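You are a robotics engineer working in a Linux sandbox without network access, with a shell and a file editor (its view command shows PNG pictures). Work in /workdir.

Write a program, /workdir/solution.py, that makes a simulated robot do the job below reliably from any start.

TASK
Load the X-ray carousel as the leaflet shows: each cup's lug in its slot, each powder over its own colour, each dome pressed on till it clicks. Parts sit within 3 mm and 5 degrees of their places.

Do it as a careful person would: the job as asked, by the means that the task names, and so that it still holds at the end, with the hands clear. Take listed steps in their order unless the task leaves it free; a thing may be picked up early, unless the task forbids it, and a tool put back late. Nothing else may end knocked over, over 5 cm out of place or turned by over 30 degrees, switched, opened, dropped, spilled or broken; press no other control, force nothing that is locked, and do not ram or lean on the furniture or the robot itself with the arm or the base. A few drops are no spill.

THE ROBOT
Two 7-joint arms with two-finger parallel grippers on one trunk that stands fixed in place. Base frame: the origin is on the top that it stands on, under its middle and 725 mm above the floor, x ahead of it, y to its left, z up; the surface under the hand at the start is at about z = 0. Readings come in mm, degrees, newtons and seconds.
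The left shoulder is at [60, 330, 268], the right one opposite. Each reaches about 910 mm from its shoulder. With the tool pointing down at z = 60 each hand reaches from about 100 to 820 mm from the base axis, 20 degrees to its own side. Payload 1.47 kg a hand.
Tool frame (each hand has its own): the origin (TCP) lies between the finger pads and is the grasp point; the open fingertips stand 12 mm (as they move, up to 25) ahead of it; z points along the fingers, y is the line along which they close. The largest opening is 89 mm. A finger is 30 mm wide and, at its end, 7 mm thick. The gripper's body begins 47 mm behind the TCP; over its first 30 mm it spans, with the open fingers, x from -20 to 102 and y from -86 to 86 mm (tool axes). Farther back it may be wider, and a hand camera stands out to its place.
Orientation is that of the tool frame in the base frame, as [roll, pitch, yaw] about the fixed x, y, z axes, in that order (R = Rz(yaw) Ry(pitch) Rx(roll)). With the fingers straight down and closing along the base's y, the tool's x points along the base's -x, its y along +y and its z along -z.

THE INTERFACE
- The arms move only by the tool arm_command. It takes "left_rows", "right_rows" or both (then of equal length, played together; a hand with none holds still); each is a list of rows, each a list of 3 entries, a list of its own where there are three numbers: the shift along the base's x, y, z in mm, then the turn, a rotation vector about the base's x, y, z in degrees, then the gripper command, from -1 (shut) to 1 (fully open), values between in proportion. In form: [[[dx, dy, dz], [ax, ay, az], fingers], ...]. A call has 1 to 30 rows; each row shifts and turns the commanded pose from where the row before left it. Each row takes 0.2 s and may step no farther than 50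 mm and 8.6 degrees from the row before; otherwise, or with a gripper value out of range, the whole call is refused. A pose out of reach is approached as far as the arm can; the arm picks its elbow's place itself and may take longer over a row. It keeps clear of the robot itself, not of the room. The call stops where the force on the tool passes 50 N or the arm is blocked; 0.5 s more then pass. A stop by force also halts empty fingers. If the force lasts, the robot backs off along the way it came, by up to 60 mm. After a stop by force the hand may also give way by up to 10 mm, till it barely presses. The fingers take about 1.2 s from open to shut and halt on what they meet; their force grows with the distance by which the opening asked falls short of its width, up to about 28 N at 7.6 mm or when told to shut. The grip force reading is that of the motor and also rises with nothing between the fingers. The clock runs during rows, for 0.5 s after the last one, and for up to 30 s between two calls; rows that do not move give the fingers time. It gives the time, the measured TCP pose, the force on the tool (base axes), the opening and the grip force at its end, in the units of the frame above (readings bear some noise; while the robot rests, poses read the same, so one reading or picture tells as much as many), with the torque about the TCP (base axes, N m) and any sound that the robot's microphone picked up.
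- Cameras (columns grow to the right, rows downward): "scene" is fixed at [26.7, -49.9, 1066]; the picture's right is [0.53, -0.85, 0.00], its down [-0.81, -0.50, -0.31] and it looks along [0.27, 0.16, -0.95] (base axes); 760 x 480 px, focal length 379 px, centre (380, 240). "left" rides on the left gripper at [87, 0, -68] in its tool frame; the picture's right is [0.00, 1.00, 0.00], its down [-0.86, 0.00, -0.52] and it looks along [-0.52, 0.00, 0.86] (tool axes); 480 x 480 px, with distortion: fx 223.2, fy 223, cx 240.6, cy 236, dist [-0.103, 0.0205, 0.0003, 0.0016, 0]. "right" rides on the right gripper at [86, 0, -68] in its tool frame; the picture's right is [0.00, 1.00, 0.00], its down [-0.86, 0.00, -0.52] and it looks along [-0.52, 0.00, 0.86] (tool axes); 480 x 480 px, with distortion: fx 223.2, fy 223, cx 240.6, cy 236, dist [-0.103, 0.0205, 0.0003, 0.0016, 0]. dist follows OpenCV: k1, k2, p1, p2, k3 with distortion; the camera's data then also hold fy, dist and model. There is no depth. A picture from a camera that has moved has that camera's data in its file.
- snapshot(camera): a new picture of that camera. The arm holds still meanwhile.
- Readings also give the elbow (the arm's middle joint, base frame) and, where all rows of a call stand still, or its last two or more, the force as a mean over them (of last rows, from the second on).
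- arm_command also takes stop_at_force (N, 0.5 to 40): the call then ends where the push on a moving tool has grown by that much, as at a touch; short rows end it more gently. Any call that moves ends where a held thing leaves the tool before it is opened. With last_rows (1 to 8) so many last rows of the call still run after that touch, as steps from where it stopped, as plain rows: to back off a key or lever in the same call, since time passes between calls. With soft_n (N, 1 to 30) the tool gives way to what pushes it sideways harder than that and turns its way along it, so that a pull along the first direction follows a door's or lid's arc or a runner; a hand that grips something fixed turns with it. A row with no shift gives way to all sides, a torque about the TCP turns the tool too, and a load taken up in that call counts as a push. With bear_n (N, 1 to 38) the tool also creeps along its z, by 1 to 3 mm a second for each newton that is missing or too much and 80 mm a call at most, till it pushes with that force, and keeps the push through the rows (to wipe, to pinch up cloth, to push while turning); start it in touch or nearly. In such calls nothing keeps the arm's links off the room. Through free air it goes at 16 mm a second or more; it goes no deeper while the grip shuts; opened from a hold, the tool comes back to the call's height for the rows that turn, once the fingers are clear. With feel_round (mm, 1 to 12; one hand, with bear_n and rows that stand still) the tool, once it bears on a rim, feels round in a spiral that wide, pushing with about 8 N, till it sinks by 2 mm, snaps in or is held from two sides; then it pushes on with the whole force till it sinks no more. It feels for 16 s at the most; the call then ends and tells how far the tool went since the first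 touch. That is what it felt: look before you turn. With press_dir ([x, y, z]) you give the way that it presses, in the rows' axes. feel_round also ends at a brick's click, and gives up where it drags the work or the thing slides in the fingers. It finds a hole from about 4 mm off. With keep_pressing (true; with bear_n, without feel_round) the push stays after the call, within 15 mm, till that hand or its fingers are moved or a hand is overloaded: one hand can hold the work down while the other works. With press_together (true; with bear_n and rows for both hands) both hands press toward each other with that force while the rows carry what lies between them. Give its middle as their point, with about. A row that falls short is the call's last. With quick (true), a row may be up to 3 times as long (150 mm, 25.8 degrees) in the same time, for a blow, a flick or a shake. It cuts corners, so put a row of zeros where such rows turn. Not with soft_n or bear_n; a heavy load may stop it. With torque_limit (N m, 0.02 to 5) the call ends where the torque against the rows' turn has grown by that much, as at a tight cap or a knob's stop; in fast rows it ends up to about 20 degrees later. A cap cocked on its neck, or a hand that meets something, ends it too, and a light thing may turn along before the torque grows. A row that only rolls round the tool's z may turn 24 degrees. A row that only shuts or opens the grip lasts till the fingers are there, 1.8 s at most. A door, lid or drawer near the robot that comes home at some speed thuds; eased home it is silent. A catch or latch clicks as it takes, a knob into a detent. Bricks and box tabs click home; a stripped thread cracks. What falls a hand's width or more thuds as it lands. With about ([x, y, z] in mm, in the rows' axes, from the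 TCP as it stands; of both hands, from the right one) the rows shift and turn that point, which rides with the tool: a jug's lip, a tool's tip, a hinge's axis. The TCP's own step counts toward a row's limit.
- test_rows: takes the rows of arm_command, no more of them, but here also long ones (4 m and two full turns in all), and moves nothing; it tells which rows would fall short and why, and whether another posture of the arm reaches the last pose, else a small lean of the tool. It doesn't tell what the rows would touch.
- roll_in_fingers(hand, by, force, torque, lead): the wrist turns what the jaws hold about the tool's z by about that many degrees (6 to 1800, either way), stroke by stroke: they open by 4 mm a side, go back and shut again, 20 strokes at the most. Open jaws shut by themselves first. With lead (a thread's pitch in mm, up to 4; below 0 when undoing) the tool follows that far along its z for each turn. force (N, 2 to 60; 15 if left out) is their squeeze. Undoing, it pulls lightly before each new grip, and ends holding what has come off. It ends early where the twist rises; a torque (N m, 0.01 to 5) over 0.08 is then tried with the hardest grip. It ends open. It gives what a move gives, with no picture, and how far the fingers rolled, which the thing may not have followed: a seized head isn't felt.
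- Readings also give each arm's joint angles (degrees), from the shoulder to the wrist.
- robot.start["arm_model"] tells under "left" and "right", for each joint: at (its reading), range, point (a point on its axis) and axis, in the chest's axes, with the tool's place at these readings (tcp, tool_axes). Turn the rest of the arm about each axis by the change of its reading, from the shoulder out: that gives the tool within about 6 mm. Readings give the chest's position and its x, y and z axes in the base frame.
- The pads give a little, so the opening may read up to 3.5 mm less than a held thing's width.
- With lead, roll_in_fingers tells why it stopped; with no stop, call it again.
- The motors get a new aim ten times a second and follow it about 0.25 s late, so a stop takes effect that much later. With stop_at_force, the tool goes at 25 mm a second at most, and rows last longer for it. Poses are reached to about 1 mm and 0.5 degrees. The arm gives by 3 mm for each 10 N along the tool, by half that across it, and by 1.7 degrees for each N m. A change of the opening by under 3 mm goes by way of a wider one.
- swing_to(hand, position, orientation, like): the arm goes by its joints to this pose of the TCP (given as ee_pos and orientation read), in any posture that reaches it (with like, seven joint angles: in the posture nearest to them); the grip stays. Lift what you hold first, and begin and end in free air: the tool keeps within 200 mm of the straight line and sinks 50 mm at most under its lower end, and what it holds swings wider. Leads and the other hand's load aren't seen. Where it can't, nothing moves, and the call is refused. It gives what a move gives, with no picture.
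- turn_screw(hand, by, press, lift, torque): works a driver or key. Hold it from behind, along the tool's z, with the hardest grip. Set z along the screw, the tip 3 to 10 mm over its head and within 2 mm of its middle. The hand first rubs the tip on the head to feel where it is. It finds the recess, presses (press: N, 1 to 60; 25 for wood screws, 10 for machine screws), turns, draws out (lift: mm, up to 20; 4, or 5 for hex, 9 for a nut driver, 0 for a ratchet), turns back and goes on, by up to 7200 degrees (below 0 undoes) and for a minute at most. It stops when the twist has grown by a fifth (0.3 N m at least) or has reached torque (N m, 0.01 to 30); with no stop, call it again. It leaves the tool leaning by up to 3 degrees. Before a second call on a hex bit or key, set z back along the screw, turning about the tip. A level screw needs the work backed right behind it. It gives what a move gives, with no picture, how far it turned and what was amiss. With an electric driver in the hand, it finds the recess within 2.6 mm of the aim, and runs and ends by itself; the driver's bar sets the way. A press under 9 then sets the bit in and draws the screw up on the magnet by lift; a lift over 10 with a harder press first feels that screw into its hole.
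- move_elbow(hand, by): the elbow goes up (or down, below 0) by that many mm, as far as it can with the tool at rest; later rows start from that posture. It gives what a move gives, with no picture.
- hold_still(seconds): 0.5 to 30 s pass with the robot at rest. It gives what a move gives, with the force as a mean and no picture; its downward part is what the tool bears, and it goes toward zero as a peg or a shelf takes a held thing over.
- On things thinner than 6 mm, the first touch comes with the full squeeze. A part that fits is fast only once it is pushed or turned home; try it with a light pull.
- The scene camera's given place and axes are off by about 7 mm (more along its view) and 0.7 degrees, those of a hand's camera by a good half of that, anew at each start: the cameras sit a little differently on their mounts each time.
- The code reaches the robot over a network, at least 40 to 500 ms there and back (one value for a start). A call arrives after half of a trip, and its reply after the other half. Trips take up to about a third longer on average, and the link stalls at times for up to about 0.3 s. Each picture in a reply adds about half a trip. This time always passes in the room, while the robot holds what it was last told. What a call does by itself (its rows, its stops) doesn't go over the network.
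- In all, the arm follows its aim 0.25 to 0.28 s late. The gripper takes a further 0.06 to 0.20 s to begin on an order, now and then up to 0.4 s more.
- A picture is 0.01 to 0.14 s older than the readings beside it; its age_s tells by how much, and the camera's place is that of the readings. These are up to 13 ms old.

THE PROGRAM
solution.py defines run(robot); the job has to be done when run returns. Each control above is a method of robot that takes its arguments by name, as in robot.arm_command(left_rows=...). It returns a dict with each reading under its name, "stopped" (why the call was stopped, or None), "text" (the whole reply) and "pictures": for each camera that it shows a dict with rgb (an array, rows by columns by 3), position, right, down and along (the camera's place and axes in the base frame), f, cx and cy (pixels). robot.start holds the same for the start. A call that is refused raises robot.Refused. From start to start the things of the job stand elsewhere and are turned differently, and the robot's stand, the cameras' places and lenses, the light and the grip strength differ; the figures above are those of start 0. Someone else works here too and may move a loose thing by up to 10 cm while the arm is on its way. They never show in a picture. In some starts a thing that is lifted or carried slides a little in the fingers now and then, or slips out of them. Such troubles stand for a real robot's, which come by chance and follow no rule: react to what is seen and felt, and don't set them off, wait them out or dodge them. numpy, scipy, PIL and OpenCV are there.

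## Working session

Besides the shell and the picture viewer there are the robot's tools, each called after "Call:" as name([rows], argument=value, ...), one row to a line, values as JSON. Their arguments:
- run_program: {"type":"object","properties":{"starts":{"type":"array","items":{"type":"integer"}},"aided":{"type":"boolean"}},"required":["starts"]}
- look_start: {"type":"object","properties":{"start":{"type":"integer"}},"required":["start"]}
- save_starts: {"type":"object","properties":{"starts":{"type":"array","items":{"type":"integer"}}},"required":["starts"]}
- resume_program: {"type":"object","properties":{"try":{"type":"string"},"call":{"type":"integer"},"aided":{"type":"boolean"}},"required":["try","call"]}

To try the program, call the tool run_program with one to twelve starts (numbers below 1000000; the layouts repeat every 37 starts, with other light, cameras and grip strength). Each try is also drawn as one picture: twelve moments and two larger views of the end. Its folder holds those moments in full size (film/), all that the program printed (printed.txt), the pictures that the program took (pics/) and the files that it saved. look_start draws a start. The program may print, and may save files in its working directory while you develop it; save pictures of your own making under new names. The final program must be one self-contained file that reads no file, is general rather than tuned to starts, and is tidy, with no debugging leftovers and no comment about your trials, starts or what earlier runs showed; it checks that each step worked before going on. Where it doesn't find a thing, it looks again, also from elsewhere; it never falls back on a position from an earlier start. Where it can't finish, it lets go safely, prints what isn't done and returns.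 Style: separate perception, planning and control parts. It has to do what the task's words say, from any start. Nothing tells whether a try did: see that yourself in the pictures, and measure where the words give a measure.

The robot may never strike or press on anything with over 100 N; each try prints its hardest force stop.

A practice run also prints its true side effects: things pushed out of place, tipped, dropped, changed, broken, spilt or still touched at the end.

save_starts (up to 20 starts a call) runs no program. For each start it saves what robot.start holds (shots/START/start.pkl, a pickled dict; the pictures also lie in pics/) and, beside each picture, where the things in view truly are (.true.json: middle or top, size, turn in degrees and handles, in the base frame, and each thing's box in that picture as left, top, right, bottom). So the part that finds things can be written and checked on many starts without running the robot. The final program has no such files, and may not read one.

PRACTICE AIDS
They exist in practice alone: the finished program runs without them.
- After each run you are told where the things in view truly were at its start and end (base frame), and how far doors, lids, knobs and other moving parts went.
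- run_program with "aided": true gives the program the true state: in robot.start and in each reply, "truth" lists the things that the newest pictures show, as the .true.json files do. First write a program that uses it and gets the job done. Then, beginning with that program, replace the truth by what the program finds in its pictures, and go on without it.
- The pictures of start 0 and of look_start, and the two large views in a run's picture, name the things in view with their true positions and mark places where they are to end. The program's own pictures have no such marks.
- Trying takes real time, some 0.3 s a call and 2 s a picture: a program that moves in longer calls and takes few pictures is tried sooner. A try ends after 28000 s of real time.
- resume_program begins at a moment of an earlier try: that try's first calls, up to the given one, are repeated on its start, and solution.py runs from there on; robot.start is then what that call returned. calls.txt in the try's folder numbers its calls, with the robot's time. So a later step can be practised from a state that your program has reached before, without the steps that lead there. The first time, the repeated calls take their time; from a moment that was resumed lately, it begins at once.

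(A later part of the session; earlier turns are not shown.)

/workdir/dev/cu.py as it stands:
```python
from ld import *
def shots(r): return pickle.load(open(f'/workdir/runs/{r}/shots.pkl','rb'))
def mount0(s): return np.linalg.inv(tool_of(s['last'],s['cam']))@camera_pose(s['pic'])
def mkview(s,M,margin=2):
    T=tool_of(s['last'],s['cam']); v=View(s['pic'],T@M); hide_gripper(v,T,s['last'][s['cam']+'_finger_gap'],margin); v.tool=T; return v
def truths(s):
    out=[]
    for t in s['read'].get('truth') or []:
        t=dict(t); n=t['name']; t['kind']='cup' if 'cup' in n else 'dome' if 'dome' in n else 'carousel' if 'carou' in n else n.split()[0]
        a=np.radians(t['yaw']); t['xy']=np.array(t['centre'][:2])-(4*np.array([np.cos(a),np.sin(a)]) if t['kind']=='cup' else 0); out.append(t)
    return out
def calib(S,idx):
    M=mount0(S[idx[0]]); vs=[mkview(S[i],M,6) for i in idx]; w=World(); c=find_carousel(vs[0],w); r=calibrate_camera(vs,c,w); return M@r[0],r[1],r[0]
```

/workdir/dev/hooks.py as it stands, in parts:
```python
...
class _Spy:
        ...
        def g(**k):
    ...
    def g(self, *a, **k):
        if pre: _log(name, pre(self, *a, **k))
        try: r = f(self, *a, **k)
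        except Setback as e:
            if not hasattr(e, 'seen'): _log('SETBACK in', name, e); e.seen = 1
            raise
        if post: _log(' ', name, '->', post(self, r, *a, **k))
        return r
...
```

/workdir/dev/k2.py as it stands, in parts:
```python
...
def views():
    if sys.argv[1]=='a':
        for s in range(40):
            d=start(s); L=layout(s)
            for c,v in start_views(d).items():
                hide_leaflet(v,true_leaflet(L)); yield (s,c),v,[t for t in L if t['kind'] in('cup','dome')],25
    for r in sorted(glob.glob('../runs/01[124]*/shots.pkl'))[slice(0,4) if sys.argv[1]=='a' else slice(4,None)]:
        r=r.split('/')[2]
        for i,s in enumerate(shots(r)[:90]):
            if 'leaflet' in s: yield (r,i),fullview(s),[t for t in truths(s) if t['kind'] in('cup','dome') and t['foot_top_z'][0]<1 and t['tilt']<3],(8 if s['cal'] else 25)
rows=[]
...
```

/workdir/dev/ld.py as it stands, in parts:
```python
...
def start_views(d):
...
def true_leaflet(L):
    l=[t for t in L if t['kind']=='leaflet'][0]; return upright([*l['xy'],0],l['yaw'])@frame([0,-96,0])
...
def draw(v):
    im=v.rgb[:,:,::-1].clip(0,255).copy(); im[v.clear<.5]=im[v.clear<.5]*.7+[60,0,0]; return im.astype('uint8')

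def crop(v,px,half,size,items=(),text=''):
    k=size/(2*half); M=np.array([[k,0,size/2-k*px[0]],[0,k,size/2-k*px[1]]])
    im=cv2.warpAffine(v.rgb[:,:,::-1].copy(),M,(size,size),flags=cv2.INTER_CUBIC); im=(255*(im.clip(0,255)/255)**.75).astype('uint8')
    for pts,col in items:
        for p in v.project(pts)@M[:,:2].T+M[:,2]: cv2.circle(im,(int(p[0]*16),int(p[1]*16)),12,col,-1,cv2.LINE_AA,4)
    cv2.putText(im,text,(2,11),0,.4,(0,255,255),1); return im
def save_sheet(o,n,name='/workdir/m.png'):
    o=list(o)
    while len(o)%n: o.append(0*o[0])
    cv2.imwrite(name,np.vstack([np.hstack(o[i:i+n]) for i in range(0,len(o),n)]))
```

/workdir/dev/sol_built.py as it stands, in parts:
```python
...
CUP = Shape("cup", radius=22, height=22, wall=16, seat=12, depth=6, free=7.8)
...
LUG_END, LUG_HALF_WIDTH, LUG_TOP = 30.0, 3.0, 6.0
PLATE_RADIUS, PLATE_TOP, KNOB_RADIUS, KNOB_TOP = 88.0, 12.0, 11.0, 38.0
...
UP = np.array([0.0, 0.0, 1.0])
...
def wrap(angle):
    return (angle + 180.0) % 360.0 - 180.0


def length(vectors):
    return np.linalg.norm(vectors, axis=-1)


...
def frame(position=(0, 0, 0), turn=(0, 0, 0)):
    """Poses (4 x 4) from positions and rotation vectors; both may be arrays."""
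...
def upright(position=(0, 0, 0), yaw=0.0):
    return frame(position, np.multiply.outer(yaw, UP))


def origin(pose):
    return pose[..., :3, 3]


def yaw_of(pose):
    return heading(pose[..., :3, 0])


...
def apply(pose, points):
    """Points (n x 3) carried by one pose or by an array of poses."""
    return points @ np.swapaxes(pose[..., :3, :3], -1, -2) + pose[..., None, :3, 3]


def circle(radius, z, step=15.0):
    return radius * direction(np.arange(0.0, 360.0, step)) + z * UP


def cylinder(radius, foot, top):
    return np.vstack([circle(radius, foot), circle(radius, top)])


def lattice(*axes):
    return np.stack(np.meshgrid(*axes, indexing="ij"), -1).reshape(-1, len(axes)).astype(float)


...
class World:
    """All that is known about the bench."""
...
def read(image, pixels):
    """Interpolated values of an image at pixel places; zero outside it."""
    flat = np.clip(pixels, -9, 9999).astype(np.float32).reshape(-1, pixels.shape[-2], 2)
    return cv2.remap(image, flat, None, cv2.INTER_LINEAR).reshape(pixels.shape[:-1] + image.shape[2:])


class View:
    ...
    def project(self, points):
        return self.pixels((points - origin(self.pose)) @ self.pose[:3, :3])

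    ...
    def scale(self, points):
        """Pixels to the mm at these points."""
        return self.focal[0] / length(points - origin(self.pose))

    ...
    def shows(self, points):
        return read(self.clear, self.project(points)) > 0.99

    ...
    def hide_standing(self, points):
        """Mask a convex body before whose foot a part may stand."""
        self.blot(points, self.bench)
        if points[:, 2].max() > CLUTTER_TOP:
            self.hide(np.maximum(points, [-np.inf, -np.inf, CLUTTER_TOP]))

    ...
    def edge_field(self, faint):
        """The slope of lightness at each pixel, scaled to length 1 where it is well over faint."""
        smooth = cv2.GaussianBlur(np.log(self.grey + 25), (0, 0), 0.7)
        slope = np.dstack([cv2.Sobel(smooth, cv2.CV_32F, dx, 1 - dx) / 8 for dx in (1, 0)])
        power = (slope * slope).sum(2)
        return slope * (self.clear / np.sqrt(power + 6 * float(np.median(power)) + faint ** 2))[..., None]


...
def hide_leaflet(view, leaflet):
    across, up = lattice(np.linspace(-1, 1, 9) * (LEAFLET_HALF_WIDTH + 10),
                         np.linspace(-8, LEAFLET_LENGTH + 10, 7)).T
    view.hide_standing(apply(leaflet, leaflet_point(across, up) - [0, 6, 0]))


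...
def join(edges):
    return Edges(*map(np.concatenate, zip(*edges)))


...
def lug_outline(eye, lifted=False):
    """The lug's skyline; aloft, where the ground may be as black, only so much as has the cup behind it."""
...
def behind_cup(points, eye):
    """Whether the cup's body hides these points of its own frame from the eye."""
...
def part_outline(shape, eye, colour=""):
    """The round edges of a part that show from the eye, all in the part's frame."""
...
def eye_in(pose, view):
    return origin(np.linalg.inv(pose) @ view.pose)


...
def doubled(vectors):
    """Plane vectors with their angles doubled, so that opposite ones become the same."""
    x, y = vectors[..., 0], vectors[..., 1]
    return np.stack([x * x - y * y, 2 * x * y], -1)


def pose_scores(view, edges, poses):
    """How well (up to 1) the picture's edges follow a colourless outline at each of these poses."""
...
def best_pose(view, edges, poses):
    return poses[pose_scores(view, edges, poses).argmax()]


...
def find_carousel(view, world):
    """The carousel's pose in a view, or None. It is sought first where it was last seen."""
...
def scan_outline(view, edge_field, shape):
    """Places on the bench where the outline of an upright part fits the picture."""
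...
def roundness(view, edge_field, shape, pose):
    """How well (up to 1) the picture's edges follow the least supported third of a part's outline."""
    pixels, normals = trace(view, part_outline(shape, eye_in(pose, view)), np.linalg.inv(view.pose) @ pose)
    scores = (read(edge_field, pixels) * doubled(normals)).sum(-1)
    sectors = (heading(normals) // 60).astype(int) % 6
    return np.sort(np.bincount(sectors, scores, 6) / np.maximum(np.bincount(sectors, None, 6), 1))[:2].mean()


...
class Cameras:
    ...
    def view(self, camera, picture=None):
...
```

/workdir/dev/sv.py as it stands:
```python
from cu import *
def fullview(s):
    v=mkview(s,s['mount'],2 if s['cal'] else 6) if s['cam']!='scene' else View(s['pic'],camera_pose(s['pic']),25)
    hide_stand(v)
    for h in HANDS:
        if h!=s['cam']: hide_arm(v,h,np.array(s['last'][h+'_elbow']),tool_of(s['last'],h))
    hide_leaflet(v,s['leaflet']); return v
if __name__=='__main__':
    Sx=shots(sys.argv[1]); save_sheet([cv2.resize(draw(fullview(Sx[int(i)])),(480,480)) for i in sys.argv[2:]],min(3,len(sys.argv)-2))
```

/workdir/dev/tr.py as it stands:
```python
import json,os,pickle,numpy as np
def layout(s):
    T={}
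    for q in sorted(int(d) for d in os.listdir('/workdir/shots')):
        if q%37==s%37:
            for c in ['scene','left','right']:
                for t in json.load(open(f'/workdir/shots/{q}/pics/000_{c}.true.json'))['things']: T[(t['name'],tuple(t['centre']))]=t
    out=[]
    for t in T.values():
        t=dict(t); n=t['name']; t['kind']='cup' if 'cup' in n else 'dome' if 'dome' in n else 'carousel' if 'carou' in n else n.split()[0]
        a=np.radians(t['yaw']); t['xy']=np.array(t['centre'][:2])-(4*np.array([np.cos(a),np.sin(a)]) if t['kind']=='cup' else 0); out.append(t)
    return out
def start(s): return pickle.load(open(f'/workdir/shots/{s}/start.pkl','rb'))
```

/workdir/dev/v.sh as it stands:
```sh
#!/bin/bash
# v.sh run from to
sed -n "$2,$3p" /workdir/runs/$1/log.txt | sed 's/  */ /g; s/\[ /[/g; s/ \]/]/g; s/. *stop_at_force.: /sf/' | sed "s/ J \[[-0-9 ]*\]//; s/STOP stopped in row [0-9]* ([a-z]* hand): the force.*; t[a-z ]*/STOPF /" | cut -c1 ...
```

View /workdir/m.png

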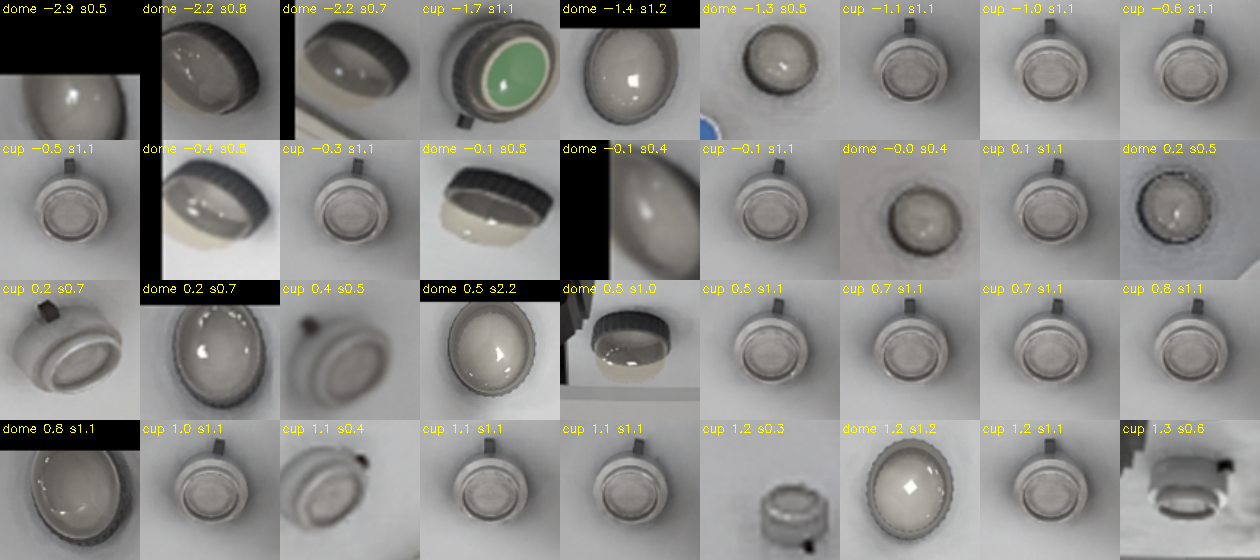

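```bash
cd /workdir && grep -n "SETBACK\|reach_for\|INJECT\|LYING" runs/014_start3/log.txt | sed 's/  */ /g; s/real [0-9]* |.*//' | cut -c1-200 | head -60; grep TEST runs/014_start3/log.txt | cut -c1-330 | sed -n '1,4p;20,22p'
```

```text
2:reach_for =========== left cup [228.9 53.8 0. ] yaw 116.3 tilt 0.0 
16: reach_for -> blue cost 22 [226.6 57.4 0. ] yaw 117.3 tilt 0.0 tool [319.5 -58.6 31.3 135.9 -0. ] | TRUE sample cup err [-0.3 -0.1 0. ] yaw 118.0 tilt 0
23:INJECT 5
26:SETBACK in travel injected drop
41:LYING 3 cup [308.9 -77.1 15.7] yaw -1.0 tilt 16.6 score 0.13 | TRUE sample cup err [-18.9 -50.6 15.7] yaw 38.0 tilt 0
42:reach_for =========== left cup [ 96. 107.4 0. ] yaw 108.6 tilt 0.0 
48: reach_for -> yellow cost 20 [ 95.4 107.5 0. ] yaw 106.9 tilt 0.0 tool [ 225.3 -81. 31.3 -142.2 -0. ] | TRUE sample cup err [0.3 0.3 0. ] yaw 107.0 tilt 0
66:reach_for =========== left cup [376.9 174.5 0. ] yaw 37.6 tilt 0.0 
73: reach_for -> blue cost 14 [371.8 173.5 0. ] yaw 37.0 tilt 0.0 tool [348.9 -26.7 31.3 63.7 -0. ] | TRUE sample cup err [-0. -0.1 0. ] yaw 37.0 tilt 0
80:INJECT 1
83:SETBACK in travel injected drop
98:LYING 3 cup [305.2 -82.3 11. ] yaw 0.0 tilt 3.6 score 0.66 | TRUE sample cup err [-0.9 -1.5 -1. ] yaw 44.0 tilt 0
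99:reach_for =========== left cup [305.2 -82.3 11. ] yaw 0.0 tilt 3.6 
103: reach_for -> RELAY cost 143 [305.2 -82.3 11. ] yaw 0.0 tilt 3.6 tool [478.6 -59. 43.6 -71. 2.4] | TRUE sample cup err [-0.9 -1.5 -1. ] yaw 44.0 tilt 0
118:reach_for =========== left cup [250.1 49.7 0. ] yaw -0.0 tilt 0.0 
126: reach_for -> blue cost 14 [250.4 50.3 0. ] yaw 43.1 tilt 0.0 tool [338.3 -55.8 31.3 88.9 -0. ] | TRUE sample cup err [-0.7 0.1 0. ] yaw 43.0 tilt 0
144:reach_for =========== left cup [326.9 -26.8 0. ] yaw 38.1 tilt 0.0 
150: reach_for -> green cost 52 [327.7 -26.2 0. ] yaw -173.3 tilt 0.0 tool [445.6 -53.1 31.3 -80.3 -0. ] | TRUE sample cup err [-0.2 0.3 0. ] yaw 38.0 tilt 0
188:SETBACK in seat the left hand fell short
202:reach_for =========== left cup [250.6 49. 0. ] yaw -150.0 tilt 0.0 
208: reach_for -> green cost 12 [250. 48.9 0. ] yaw -150.0 tilt 0.0 tool [339.3 -55.9 31.3 -74. -0. ] | TRUE sample cup err [-1.2 -0.1 0. ] yaw 93.0 tilt 0
258:SETBACK in seat the cup does not go into its place
281:LYING 3 cup [ 296.2 -146.2 18. ] yaw -0.0 tilt 5.1 score 0.14 | TRUE sample cup err [ -6.6 -59.8 6. ] yaw 37.0 tilt 0
282:reach_for =========== left cup [226.9 46.5 0. ] yaw -119.9 tilt 0.0 
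288: reach_for -> green cost 11 [225.6 47. 0. ] yaw -119.9 tilt 0.0 tool [327.9 -59.7 31.3 -50.3 -0. ] | TRUE sample cup err [-0.5 -0.5 0. ] yaw 140.0 tilt 0
324:SETBACK in seat the left hand fell short
338:reach_for =========== left cup [226.2 49.5 0. ] yaw 130.3 tilt 0.0 
344: reach_for -> green cost 22 [226.8 50.4 0. ] yaw 132.1 tilt 0.0 tool [ 325.6 -59.2 31.3 -138.7 -0. ] | TRUE sample cup err [0.1 0.3 0. ] yaw 132.0 tilt 0
362:reach_for =========== left cup [ 302.6 -349.5 0. ] yaw -73.0 tilt 0.0 
367:SETBACK in reach_for a cup is not where it was seen
371:reach_for =========== left cup [ 384.2 -299.9 0. ] yaw -87.1 tilt 0.0 
376:SETBACK in reach_for a cup is not where it was seen
380:reach_for =========== left cup [124.2 22. 0. ] yaw -92.0 tilt 0.0 
387: reach_for -> red cost 98 [124.1 21.9 0. ] yaw -92.0 tilt 0.0 tool [312.1 -77.9 35.4 -34.1 -24. ] | TRUE sample cup err [-0.1 -1.1 0. ] yaw -93.0 tilt 0
405:reach_for =========== right green powder [ 299.4 -400.8 0. ] yaw 0.0 tilt 0.0 
424: reach_for -> green cost 12 [ 299.1 -400.7 0. ] yaw 0.0 tilt 0.0 tool [249.3 -16.5 31.3 -23.5 -0. ] | TRUE green powder sample err [0.1 0.3 0. ] yaw 122.0 tilt 0
442:reach_for =========== right blue powder [ 388.3 -346.4 0. ] yaw 0.0 tilt 0.0 
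448: reach_for -> blue cost 11 [ 387.9 -346.3 0. ] yaw 0.0 tilt 0.0 tool [328.3 -2.8 31.3 -7.2 -0. ] | TRUE blue powder sample err [-0.1 -0.3 0. ] yaw 64.0 tilt 0
466:reach_for =========== right yellow powder [ 266.8 -546.3 0. ] yaw 0.0 tilt 0.0 
473: reach_for -> yellow cost 18 [ 267.8 -546.4 0. ] yaw 0.0 tilt 0.0 tool [300. -46.2 31.3 46.2 -0. ] | TRUE yellow powder sample err [-0.2 -0.4 0. ] yaw 17.0 tilt 0
492:reach_for =========== right red powder [ 117.8 -400.1 0. ] yaw 0.0 tilt 0.0 
500:SETBACK in travel the right hand has no free way
505:reach_for =========== right red powder [ 117.4 -398.6 0. ] yaw 0.0 tilt 0.0 
514:SETBACK in travel the right hand has no free way
519:reach_for =========== right red powder [ 117.1 -398.9 0. ] yaw 0.0 tilt 0.0 
528:SETBACK in travel the right hand has no free way
533:reach_for =========== right red powder [ 117.2 -398.9 0. ] yaw 0.0 tilt 0.0 
542:SETBACK in travel the right hand has no free way
547:reach_for =========== right red powder [ 117.3 -399. 0. ] yaw 0.0 tilt 0.0 
555:SETBACK in travel the right hand has no free way
560:reach_for =========== right red powder [ 116.9 -398.2 0. ] yaw 0.0 tilt 0.0 
569:SETBACK in travel the right hand has no free way
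574:reach_for =========== right red powder [ 117.1 -398.4 0. ] yaw 0.0 tilt 0.0 
583:SETBACK in travel the right hand has no free way
588:reach_for =========== right red powder [ 117.6 -399.1 0. ] yaw 0.0 tilt 0.0 
596:SETBACK in travel the right hand has no free way
601:reach_for =========== right red powder [ 117. -398.5 0. ] yaw 0.0 tilt 0.0 
610:SETBACK in travel the right hand has no free way
615:reach_for =========== right red powder [ 117.1 -398.9 0. ] yaw 0.0 tilt 0.0 
623:SETBACK in travel the right hand has no free way
   #371 TEST right hand would fall short: row 21 (row 21: the arm would meet the robot's body; short by 21.0 mm and 0.0 degrees; no clear posture reaches the last pose from here; it does with the tool turned by [-12.0, 7.0, 5.0] degrees about the base axes)
   #375 TEST right hand would fall short: row 2 (row 2: the arm would meet the robot's body; short by 24.0 mm and 0.0 degrees; no clear posture reaches the last pose from here)
   #376 TEST right hand would fall short: row 2 (row 2: the arm would meet the robot's body; short by 18.0 mm and 0.0 degrees; no clear posture reaches the last pose from here; it does with the tool turned by [-12.0, 7.0, 6.0] degrees about the base axes)
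   #380 TEST right hand would fall short: row 2 (row 2: the arm would meet the robot's body; short by 9.0 mm and 0.0 degrees; no clear posture reaches the last pose from here; it does with the tool turned by [-12.0, 7.0, 5.0] degrees about the base axes)
   #435 TEST right hand would fall short: row 2 (row 2: the arm would meet the robot's body; short by 18.0 mm and 0.0 degrees; no clear posture reaches the last pose from here; it does with the tool turned by [-9.0, -10.0, -6.0] degrees about the base axes)
   #439 TEST right hand would fall short: row 2 (row 2: the arm would meet the robot's body; short by 6.0 mm and 0.0 degrees; another posture of the arm reaches the last pose)
   #443 TEST right hand would fall short: row 2 (row 2: the arm would meet the robot's body; short by 24.0 mm and 0.0 degrees; no clear posture reaches the last pose from here)
```

```bash
cd /workdir && dev/v.sh 014_start3 144 192 190; dev/v.sh 014_start3 492 520 200 | grep -v TEST
```

```text
reach_for =========== left cup [326.9 -26.8 0.] yaw 38.1 tilt 0.0 real 231 | d[354,321]e1s9 d[460,347]e17s8 d[467,-183]e2s8 d[187,-292]e2s9 yp[282,-515]e8s8 bp[373,-331]e4s8 gp[299,-402]e5s7
calibrate left
 calibrate -> [90.6 -1.4 -68.6] [268.8 -117.4 0.] yaw -45.9 tilt 0.0
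 #117 t244.5 arm_c l n5 [327.8 -26.6 110.] [179.7 -0.2 48.4] F [0.3 0. -0.2] gap 58.5 
 #118 snap 24 left
 #120 t252.9 arm_c l n25 [327.7 -26.7 113.3] [179.9 -0.1 -133.2] F [-0.1 -0.5 -0.1] gap 58.5 
 reach_for -> green cost 52 [327.7 -26.2 0.] yaw -173.3 tilt 0.0 tool [445.6 -53.1 31.3 -80.3 -0.] | TRUE sample cup err [-0.2 0.3 0.] yaw 38.0 tilt 0
 #121 t254.8 arm_c l n5 [327.6 -27.4 62.7] [179.9 -0.1 -133.2] F [0.3 0.4 1.2] gap 58.5 
 #122 t257.5 arm_c l n9 {sf6} [327.1 -27.6 32.7] [179.9 -0.1 -133.2] F [-0.1 0.7 -0.1] gap 58.5 
 #123 t259.4 arm_c l n2 [327.1 -27.6 32.7] [179.9 -0.1 -133.2] F [1.3 0.4 -0.1] gap 43.1 
 #124 snap 25 left
 pick -> [-0.06, -0.0, 32.7] pitch 0.1 spin 62.3
 #125 t262.0 arm_c l n5 [326.3 -27.9 81.5] [179.9 -0.1 -133.2] F [-0.3 -0.2 -1.4] gap 43.1 HELD d[-6.5 -4.3 -0.2] yaw -126 tilt 0
 #127 t266.9 arm_c l n17 [231. -154.4 80.4] [-179.9 -0.1 -73.5] F [0.3 0. -0.4] gap 43.1 HELD d[-7.3 -4.1 -0.3] yaw -126 tilt 0
 #128 t268.2 move_ l n0 [231.4 -154.3 81.1] [-180. -0.1 -73.5] F [-0.7 0.2 -0.8] gap 43.1 HELD d[-7.1 -4.7 0.4] yaw -126 tilt 0
 #129 snap 26 left
 check_grip -> True [-0.06, -0.0, 32.7] pitch 0.1 spin 65.6| TRUE sample cup err [0.8 -1.3 0.4] yaw 98.0 tilt 0
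insert green (0,) carousel [268.4 -117.1 0.] yaw -45.7 tilt 0.0
 #130 t271.9 arm_c l n16 {sf3} [230.1 -154.8 51.1] [180. 0.1 -70.3] F [0. 0.3 0.6] gap 43.1 STOPF HELD d[-6.5 -4.2 0.4] yaw -123 tilt 2
 touch_down -> off [-0.5 -0.7 6.4]
 #131 t273.4 arm_c l n3 [231.1 -154.2 53.7] [180. -0.4 -69.8] F [1. -0.2 -0.7] gap 43.1 HELD d[-7. -4.4 -0.] yaw -124 tilt 1
 #132 t275.6 arm_c l n11 {sf3} [231.2 -154.6 50.1] [180. -0.4 -69.8] F [-0.4 -0.2 -0.3] gap 43.1 STOPF HELD d[-7.4 -4.5 -0.7] yaw -124 tilt 4
 touch_down -> off [0.4 0.2 5.4]
 #133 t277.1 arm_c l n3 [231. -153. 54.3] [179.5 0.1 -70.3] F [-0.4 -1.2 -0.4] gap 43.1 HELD d[-6.6 -4.6 -0.4] yaw -124 tilt 4
 #134 t279.5 arm_c l n11 {sf3} [230.5 -153.9 50.] [179.5 0.1 -70.3] F [-0.1 -0.2 -0.8] gap 43.1 STOPF HELD d[-6.7 -4.1 -0.7] yaw -124 tilt 5
 touch_down -> off [0.2 -0.4 5.3]
 insert -> False
 #135 t281.2 arm_c l n4 [230.3 -152.6 79.9] [180. 0.2 -70.3] F [-0.7 0.9 -0.9] gap 43.1 HELD d[-7.3 -4.3 0.2] yaw -124 tilt 5
 #137 t283.3 arm_c l n3 [229.6 -153.7 80.5] [-179.7 -0.1 -70.] F [0.2 -0.1 -0.9] gap 43.1 HELD d[-6.3 -4.6 -0.2] yaw -123 tilt 5
 #138 t284.8 move_ l n0 [229.7 -153.7 80.6] [-179.7 -0.1 -70.] F [0.1 -0.2 -1.6] gap 43.1 HELD d[-6.3 -4.5 -0.1] yaw -123 tilt 5
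 #139 snap 27 left
 check_grip -> True [-0.06, -0.0, 32.7] pitch 0.1 spin 62.3| TRUE sample cup err [0.1 -0.7 1.9] yaw 101.0 tilt 5
insert green (1,) carousel [268.4 -117.1 0.] yaw -45.7 tilt 0.0
 #140 t288.9 arm_c l n16 {sf3} [230.6 -153.3 49.7] [-179.7 -0.2 -73.4] F [-0.5 0.4 -1.1] gap 43.1 STOPF HELD d[-7.1 -4.4 -1.] yaw -127 tilt 7
 touch_down -> off [0.1 0.8 5.]
 #141 t290.4 arm_c l n3 [231.3 -154.3 54.2] [179.7 0.2 -73.4] F [-0.4 -0.6 -0.6] gap 43.1 HELD d[-7.2 -3.9 -0.5] yaw -127 tilt 7
 #142 t293.1 arm_c l n11 {sf3} [231.5 -155.4 48.8] [179.8 0.2 -73.4] F [-0.6 0.5 0.2] gap 43.1 STOPF HELD d[-7.1 -4.7 -0.9] yaw -127 tilt 8
 touch_down -> off [0.3 -1.5 4.1]
 #143 t294.6 arm_c l n3 [230.1 -153.4 53.1] [179.8 -0.3 -73.4] F [0.4 -0.9 -1.] gap 43.1 HELD d[-7.4 -4.1 -0.6] yaw -127 tilt 7
 #144 t297.0 arm_c l n11 {sf3} [230. -153.1 49.8] [179.8 -0.2 -73.4] F [-0.8 -0.5 0.4] gap 43.1 STOPF HELD d[-7.1 -4.1 -0.9] yaw -127 tilt 8
 touch_down -> off [0.2 1.2 5.1]
 #145 t314.7 arm_c l n3 {'bear_n': 8, 'feel_round': 3} [229.9 -154.8 47.1] [180. -1.1 -71.5] F [0.8 -2.6 5.5] gap 43.1 HELD d[-7. -4.2 -1.7] yaw -128 tilt 9
 insert -> False
 #146 t316.5 arm_c l n4 [228. -150. 74.2] [180. -0.3 -71.] F [0.3 0.3 -0.5] gap 43.1 HELD d[-7. -4.2 -1.5] yaw -128 tilt 10
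SETBACK in seat the left hand fell short
recover left
rest left
 #147 t318.0 arm_c l n3 [227.9 -149.4 81.2] [180. -0.3 -71.] F [-0.1 0.3 -0.3] gap 43.1 HELD d[-7.3 -4.5 -1.5] yaw -128 tilt 10
 #149 t321.7 arm_c l n10 [248.9 49.4 81.3] [179.9 0.1 -72.5] F [0.6 0.4 -1.1] gap 43.1 HELD d[-7.4 -4.4 -1.4] yaw -128 tilt 10
reach_for =========== right red powder [117.8 -400.1 0.] yaw 0.0 tilt 0.0 real 777 | d[354,321]e1s9 d[455,346]e6s8 d[467,-184]e2s9 d[186,-293]e3s9 rp[118,-400]e2s8 c[143,-354]e5s3L
calibrate right
 calibrate -> [88.7 -2.4 -72.6] [259.7 -119.9 0.] yaw -53.8 tilt 0.0
 #373 t776.9 arm_c r n22 [127.4 -455.5 94.7] [179.9 35.9 -79.8] F [-0.2 -0.2 -0.7] gap 43.5 
 #374 snap 73 right
SETBACK in travel the right hand has no free way
recover right
 #377 t780.9 arm_c r n3 [128.9 -462.4 104.1] [179.9 35.8 -79.7] F [0.1 0.4 -0.5] gap 43.5 
 #378 t783.0 arm_c r n2 [128.9 -462.4 104.] [179.9 35.9 -79.8] F [-0.1 -0.3 0.7] gap 88.7 
 #379 snap 74 right
reach_for =========== right red powder [117.4 -398.6 0.] yaw 0.0 tilt 0.0 real 790 | d[354,321]e1s9 d[455,346]e6s8 d[467,-184]e2s9 d[184,-316]e2s9 rp[117,-399]e1s8 c[143,-354]e5s3L
calibrate right
 calibrate -> [88.7 -2.4 -72.6] [259.7 -119.9 0.] yaw -53.8 tilt 0.0
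 #382 t787.1 arm_c r n3 [127.6 -454.3 96.2] [-179.5 36.1 -79.9] F [-0.1 -0.3 -0.3] gap 44.3 
 #383 t788.3 move_ r n0 [127.6 -454.3 96.2] [-179.5 36.1 -79.9] F [1. -0.9 -0.1] gap 44.3 
 #384 snap 75 right
SETBACK in travel the right hand has no free way
recover right
 #387 t792.2 arm_c r n3 [128.6 -459.5 104.9] [179.9 35.9 -80.2] F [-0.3 -0.5 -0.3] gap 44.3 
 #388 t794.1 arm_c r n2 [128.6 -459.5 104.8] [179.8 35.9 -80.2] F [-0.2 0.7 0.2] gap 88.8 
 #389 snap 76 right
reach_for =========== right red powder [117.1 -398.9 0.] yaw 0.0 tilt 0.0 real 801 | d[354,321]e1s9 d[455,346]e6s8 d[467,-184]e2s9 d[184,-314]e2s9 rp[117,-399]e1s8 c[143,-354]e5s3L d[436,-224]e6s4
calibrate right
```

```bash
cd /workdir/dev && cat > k1.py <<'E'
from sv import *
Sx=shots('014_start3'); o=[]
for i,p in ((23,[327,-26,0]),(24,[327,-26,0]),(25,[327,-26,0])):
    s=Sx[i]; v=fullview(s)
    o.append(crop(v,v.project(np.array(p)+10*UP),70,400,text=str(i)))
for i in (72,73,74): o.append(cv2.resize(draw(fullview(Sx[i])),(400,400)))
save_sheet(o,3)
E
python3 k1.py
```

```text
(no output)
```

View /workdir/m.png

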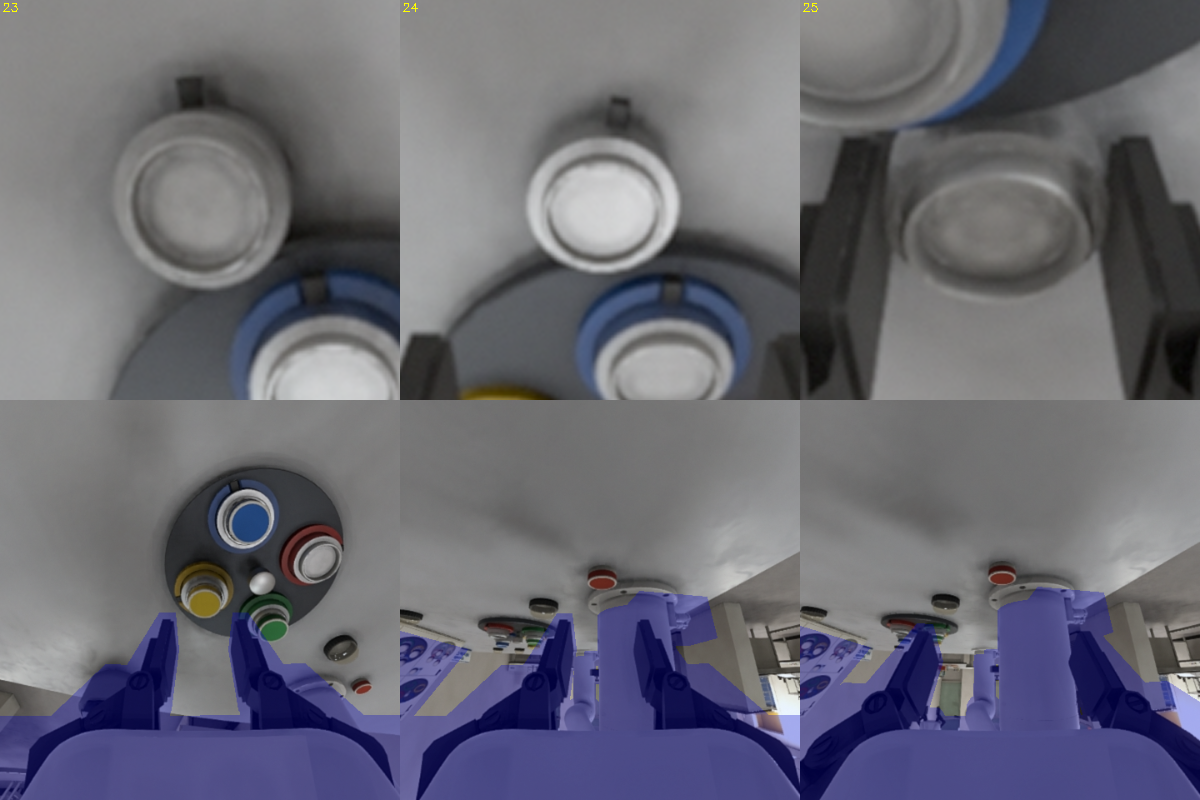

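```bash
cd /workdir/dev && cat > k5.py <<'E'
# cache of cup instances: (view, refined pose, truth yaw)
from sv import *
def views():
    if sys.argv[1]=='a':
        for s in range(40):
            d=start(s); L=layout(s)
            for c,v in start_views(d).items():
                hide_leaflet(v,true_leaflet(L)); yield (s,c),v,[t for t in L if t['kind'] in('cup',)],25,find_carousel(v,World())
    for r in sorted(glob.glob('../runs/01[124]*/shots.pkl'))[slice(0,4) if sys.argv[1]=='a' else slice(4,None)]:
        r=r.split('/')[2]
        for i,s in enumerate(shots(r)[:60]):
            if 'leaflet' in s and 'pick' not in s['tag']: yield (r,i),fullview(s),[t for t in truths(s) if t['kind'] in('cup',) and t['foot_top_z'][0]<1 and t['tilt']<3],(8 if s['cal'] else 25),s['carousel']
rows=[]
for key,v,T,tol,car in views():
    if not T: continue
    if car is not None: v.hide_standing(apply(car, cylinder(PLATE_RADIUS + 1, 0, PLATE_TOP)))
    ef=doubled(v.edge_field(faint=0.008)); g=np.array(scan_outline(v,ef,CUP)).reshape(-1,3)
    for t in T:
        d=length(g[:,:2]-t['xy']); c=[frame(p) for p in g[d<tol] if v.shows(p+circle(22,16)).mean()>=.85]
        if c:
            P=max(c,key=lambda P:roundness(v,ef,CUP,P))
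            P=best_pose(v, part_outline(CUP, eye_in(P, v)), P @ frame(lattice(*[np.arange(-11, 11.1, 0.55)] * 2, [0])))
            w=copy(v); px=v.project(origin(P)).astype(int); h=int(70*v.scale(origin(P)))+20; lo=np.maximum(px-h,0); sl=np.s_[lo[1]:px[1]+h,lo[0]:px[0]+h]
            w.rgb,w.grey,w.clear,w.bench=(a[sl].copy() for a in (v.rgb,v.grey,v.clear,v.bench)); w.centre=v.centre-lo
            rows.append((key,w,P,t))
pickle.dump(rows,open(f'/tmp/k5{sys.argv[1]}.pkl','wb'))
E
(python3 k5.py a & python3 k5.py b; wait) 2>&1 | tail
cat > k6.py <<'E'
from ld import *
R=sum((pickle.load(open(f'/tmp/k5{x}.pkl','rb')) for x in 'ab'),[])
def lug_contrast(view,pose):
    angles = np.arange(0, 360, 2.0)
    spots = apply(upright(yaw=angles), lattice(np.arange(22, 34, 1.0), [0], [LUG_TOP - 2]))
    pixels = view.project(apply(pose, spots))
    shown = (read(view.clear, pixels) > 0.99).all(1)
    light = gaussian_filter1d(gaussian_filter1d(read(view.grey, pixels), 1.2, axis=1).min(1), 2, mode="wrap")
    beside = np.minimum(np.roll(light, 10), np.roll(light, -10))
    return angles,(1 - light / (beside + 1)) * shown, behind_cup(spots,eye_in(pose,view))
out=[]
for key,v,P,t in R:
    a,c,hid=lug_contrast(v,P); i=c.argmax()
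    pose=P@upright(yaw=a[i]); eye, moves = eye_in(pose, v), lattice(*[np.arange(-2.4, 2.5, 0.6)] * 2, [0], np.arange(-9, 9.1, 1.5))
    L=lug_outline(eye)
    pose = best_pose(v, join([part_outline(CUP, eye), L]), pose @ upright(moves[:, :3], moves[:, 3]))
    sc=pose_scores(v,L,pose[None])[0] if len(L.points) else -1
    out.append((c[i],v.scale(origin(P)),sc,len(L.points),hid[i].sum(),abs(wrap(yaw_of(pose)-t['yaw']))))
O=np.array(out); need=np.interp(O[:,1],[.5,1],[.24,.38]); acc=O[:,0]>need; ok=O[:,5]<15
print(len(O),'accepted',acc.sum(),'wrong',(acc&~ok).sum(),'right but rejected',(~acc&ok).sum())
print('wrong accepted');print(O[acc&~ok])
for lo,hi in ((0,.5),(.5,.8),(.8,9)):
    m=(O[:,1]>lo)&(O[:,1]<=hi)
    print(lo,'right: c',np.percentile(O[m&ok,0],[0,2,10,50]),'sc',np.percentile(O[m&ok,2],[0,2,10,50]),'n',np.percentile(O[m&ok,3],[0,2,10,50]),'| wrong c',np.percentile(O[m&~ok,0],[50,90,100]),'sc',np.percentile(O[m&~ok,2],[50,90,100]),(m&ok).sum(),(m&~ok).sum())
E
python3 k6.py
```

```text
499 accepted 403 wrong 8 right but rejected 36
wrong accepted
[[  0.31   0.41  -1.     0.    12.    21.5 ]
 [  0.44   0.76  -1.     0.    12.    88.5 ]
 [  0.34   0.78  -1.     0.    12.    85.5 ]
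 [  0.79   0.79  -0.29  15.     8.    60.  ]
 [  0.28   0.63   0.57  12.     8.    28.5 ]
 [  0.42   0.76  -1.     0.    12.    90.  ]
 [  0.57   1.17  -0.18  20.     4.   166.  ]
 [  0.51   1.11  -0.72  13.     7.   149.  ]]
0 right: c [0.1  0.16 0.35 0.65] sc [-1.    0.38  0.57  0.71] n [ 0.  12.1 19.  36. ] | wrong c [0.11 0.18 0.31] sc [-0.2   0.    0.25] 86 22
0.5 right: c [0.05 0.13 0.29 0.61] sc [-1.    0.2   0.46  0.74] n [ 0. 14. 19. 36.] | wrong c [0.16 0.41 0.79] sc [-0.19  0.27  0.64] 180 22
0.8 right: c [0.08 0.16 0.4  0.54] sc [-1.    0.32  0.54  0.77] n [ 0.  14.  20.8 36. ] | wrong c [0.11 0.18 0.57] sc [-0.01  0.13  0.31] 165 24
```

```bash
cd /workdir && ls -lt src dev | head -22 && grep -n "def find_lug\|def lug_turns\|def tones" src/*.py; cat dev/h3.py dev/p1.py
```

```text
dev:
total 348
-rw-r--r-- 1 agent agent 89117 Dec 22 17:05 sol_built.py
-rw-r--r-- 1 agent agent  1662 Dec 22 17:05 k6.py
-rw-r--r-- 1 agent agent  1673 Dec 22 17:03 k5.py
-rw-r--r-- 1 agent agent   299 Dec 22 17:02 k1.py
-rw-r--r-- 1 agent agent  1118 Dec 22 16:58 k4.py
-rw-r--r-- 1 agent agent  1228 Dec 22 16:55 k3.py
-rw-r--r-- 1 agent agent  1984 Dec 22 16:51 k2.py
-rw-r--r-- 1 agent agent  1121 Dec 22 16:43 dr.py
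-rw-r--r-- 1 agent agent  1171 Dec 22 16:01 drop.py
-rw-r--r-- 1 agent agent  5488 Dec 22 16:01 hooks.py
-rw-r--r-- 1 agent agent   939 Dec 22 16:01 b.txt
-rw-r--r-- 1 agent agent   871 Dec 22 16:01 a.txt
-rw-r--r-- 1 agent agent  2714 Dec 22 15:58 p1.py
-rw-r--r-- 1 agent agent  6472 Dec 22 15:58 x.py
-rw-r--r-- 1 agent agent   761 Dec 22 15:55 h5.py
-rw-r--r-- 1 agent agent   481 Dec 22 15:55 h4.py
-rw-r--r-- 1 agent agent  1260 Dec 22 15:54 h3.py
-rw-r--r-- 1 agent agent  1306 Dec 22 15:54 h2.py
-rw-r--r-- 1 agent agent   480 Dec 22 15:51 sv.py
-rw-r--r-- 1 agent agent   975 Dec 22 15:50 sl.py
src/3_find.py:129:def find_lug(view, pose):
src/3_find.py:166:def tones(view, shape, pose):
from sv import *
SH={s.name:s for s in STACK}
import collections
R=collections.defaultdict(list)
def err(s,P,T,sh):
    mid=apply(P,np.array([[4*(sh is CUP),0,sh.height/2-.3*(sh is DOME)]]))[0]; t=min(truths(s),key=lambda t:length(t['centre']-mid))
    return np.r_[(mid-t['centre'])@T[:3,:3],wrap(yaw_of(P)-t['yaw'])*(sh is CUP)]
for r in sys.argv[1:]:
  Sx=shots(r)
  for i,s in enumerate(Sx):
    if s['tag'][-1]=='pick' and Sx[i+1]['tag'][-1]=='check_load':
        n=Sx[i+1]; sh=SH[n['held'][0]]; col=n['held'][1]; v=fullview(s); g=n['grip'].copy(); g[1,3]=0; P=v.tool@frame([3,0,0])@g; part=Part(sh,P,col)
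        Q,a=measure_held(v,part,P,unit(v.tool[:3,0]*[1,1,0]),np.arange(-12,12.1,.5))
        if Q is None: print(r,i,'none',a); continue
        e0=err(s,Q,v.tool,sh); w=fullview(n); P=w.tool@np.linalg.inv(v.tool)@Q
        Q,b=measure_held(w,part,P,-UP,np.arange(-3,9,.5))
        if Q is None: print(r,i,'none2',b); continue
        e1=err(n,Q,w.tool,sh); R[sh.name].append([*e0,a,*e1,b])
        if abs(e0[:3]).max()>1.1 or abs(e1[:3]).max()>1.2 or abs(e1[3])>2 or abs(P[2,3]-Q[2,3])>.6: print(r,i,sh.name,e0,f'{a:.2f}',e1,f'{b:.2f} slide {P[2,3]-Q[2,3]:.1f}')
for k,x in R.items(): print(k,len(x),np.median(x,0),np.std(x,0),np.min(x,0)[[4,9]])
from ld import *
def posture(d,h): return Posture(tool_of(d,h),np.array(d[h+'_elbow']),np.array(d[h+'_joint angles']),d[h+'_finger_gap'])
def true_world(s):
    L=layout(s); w=World(true_leaflet(L),true_carousel(L))
    for t in L:
        if t['kind'] in ('box','leaflet','carousel'): continue
        sh=CUP if t['kind']=='cup' else DOME if t['kind']=='dome' else POWDER
        w.parts.append(Part(sh,upright([*t['xy'],0],t['yaw']),t['kind'] if sh is POWDER else '',sh is CUP,.8,1)); w.places.append(np.array([*t['xy'],0]))
    return w
def at(h,tool,gap=58):
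    az=heading(origin(tool)-SHOULDER[h]); return Posture(tool,SHOULDER[h]+[0,0,285]-90*direction(az),np.zeros(7),gap)
if __name__=='__main__':
  rng=np.random.default_rng(0)
  for s in range(int(sys.argv[1]),int(sys.argv[2])):
    d=start(s); w=true_world(s); arms={h:posture(d,h) for h in HANDS}; o=f'{s}'; park={}; tp=0;tg=0
    def go(h,goal,sph=None,wo=None):
        global tp
        t0=time.time(); p=plan_path(Space(w,arms,h,hand_spheres(arms[h].gap) if sph is None else sph,wo),arms[h],goal,rng,sph is not None); tp=max(tp,time.time()-t0); arms[h]=at(h,goal); return '' if p is not None else '!PATH'
    for h in HANDS:
        park[h]=plan_parking(w,arms,h)[0]; o+=f" {to_polar(h,park[h])[1]:.0f}"+go(h,park[h])
    busy='left'
    for sh in STACK:
        while w.stations_for(sh):
            P=[p for p in w.parts if p.shape is sh]
            t0=time.time(); G=plan_grasps(w,arms,[busy,OTHER[busy]],sh,P); tg=max(tg,time.time()-t0)
            if not G:
                if P: o+=f' NOGRASP{[origin(p.pose)[:2].round().tolist() for p in P]}'
                for c in w.stations_for(sh): w.loaded[c]+=1
                break
            g=G[0]; h=g.hand
            if h!=busy: o+=go(busy,plan_parking(w,arms,busy)[0]); busy=h
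            o+=" "+h[0]+(f"{to_polar(h,g.tool)[4]:.0f}" if g.station and abs(to_polar(h,g.tool)[4])>1 else "")+go(h,backed_off(g.tool,HOVER)); grip=np.linalg.inv(g.tool)@g.part.pose; w.parts.remove(g.part)
            H=carry_height(sh); arms[h]=at(h,backed_off(g.tool,H/-g.tool[2,2])); sph=hand_spheres(2*sh.radius,sh,grip)
            if g.station:
                T=plan_seating(w,arms,h,g.station,sh,grip)[0]; o+=go(h,frame([0,0,H-sh.seat])@T,sph); w.loaded[g.station]+=1
            else:
                T=plan_resting(w,arms,h,sh,grip)[0]; o+=f"[{sh.name[0]}{origin(g.part.pose)[:2].round().astype(int).tolist()} {to_polar(h,g.tool)[4]:.0f}]".replace(' ','')+go(h,frame([0,0,H])@T,sph); g.part.pose=T@grip; g.part.failures+=.1; w.parts.append(g.part)
                if g.part.failures>.25: o+='LOOP'; w.parts.remove(g.part)
            arms[h]=at(h,backed_off(T,HOVER))
    print(o,f'{tp:.1f} {tg:.1f}')
```

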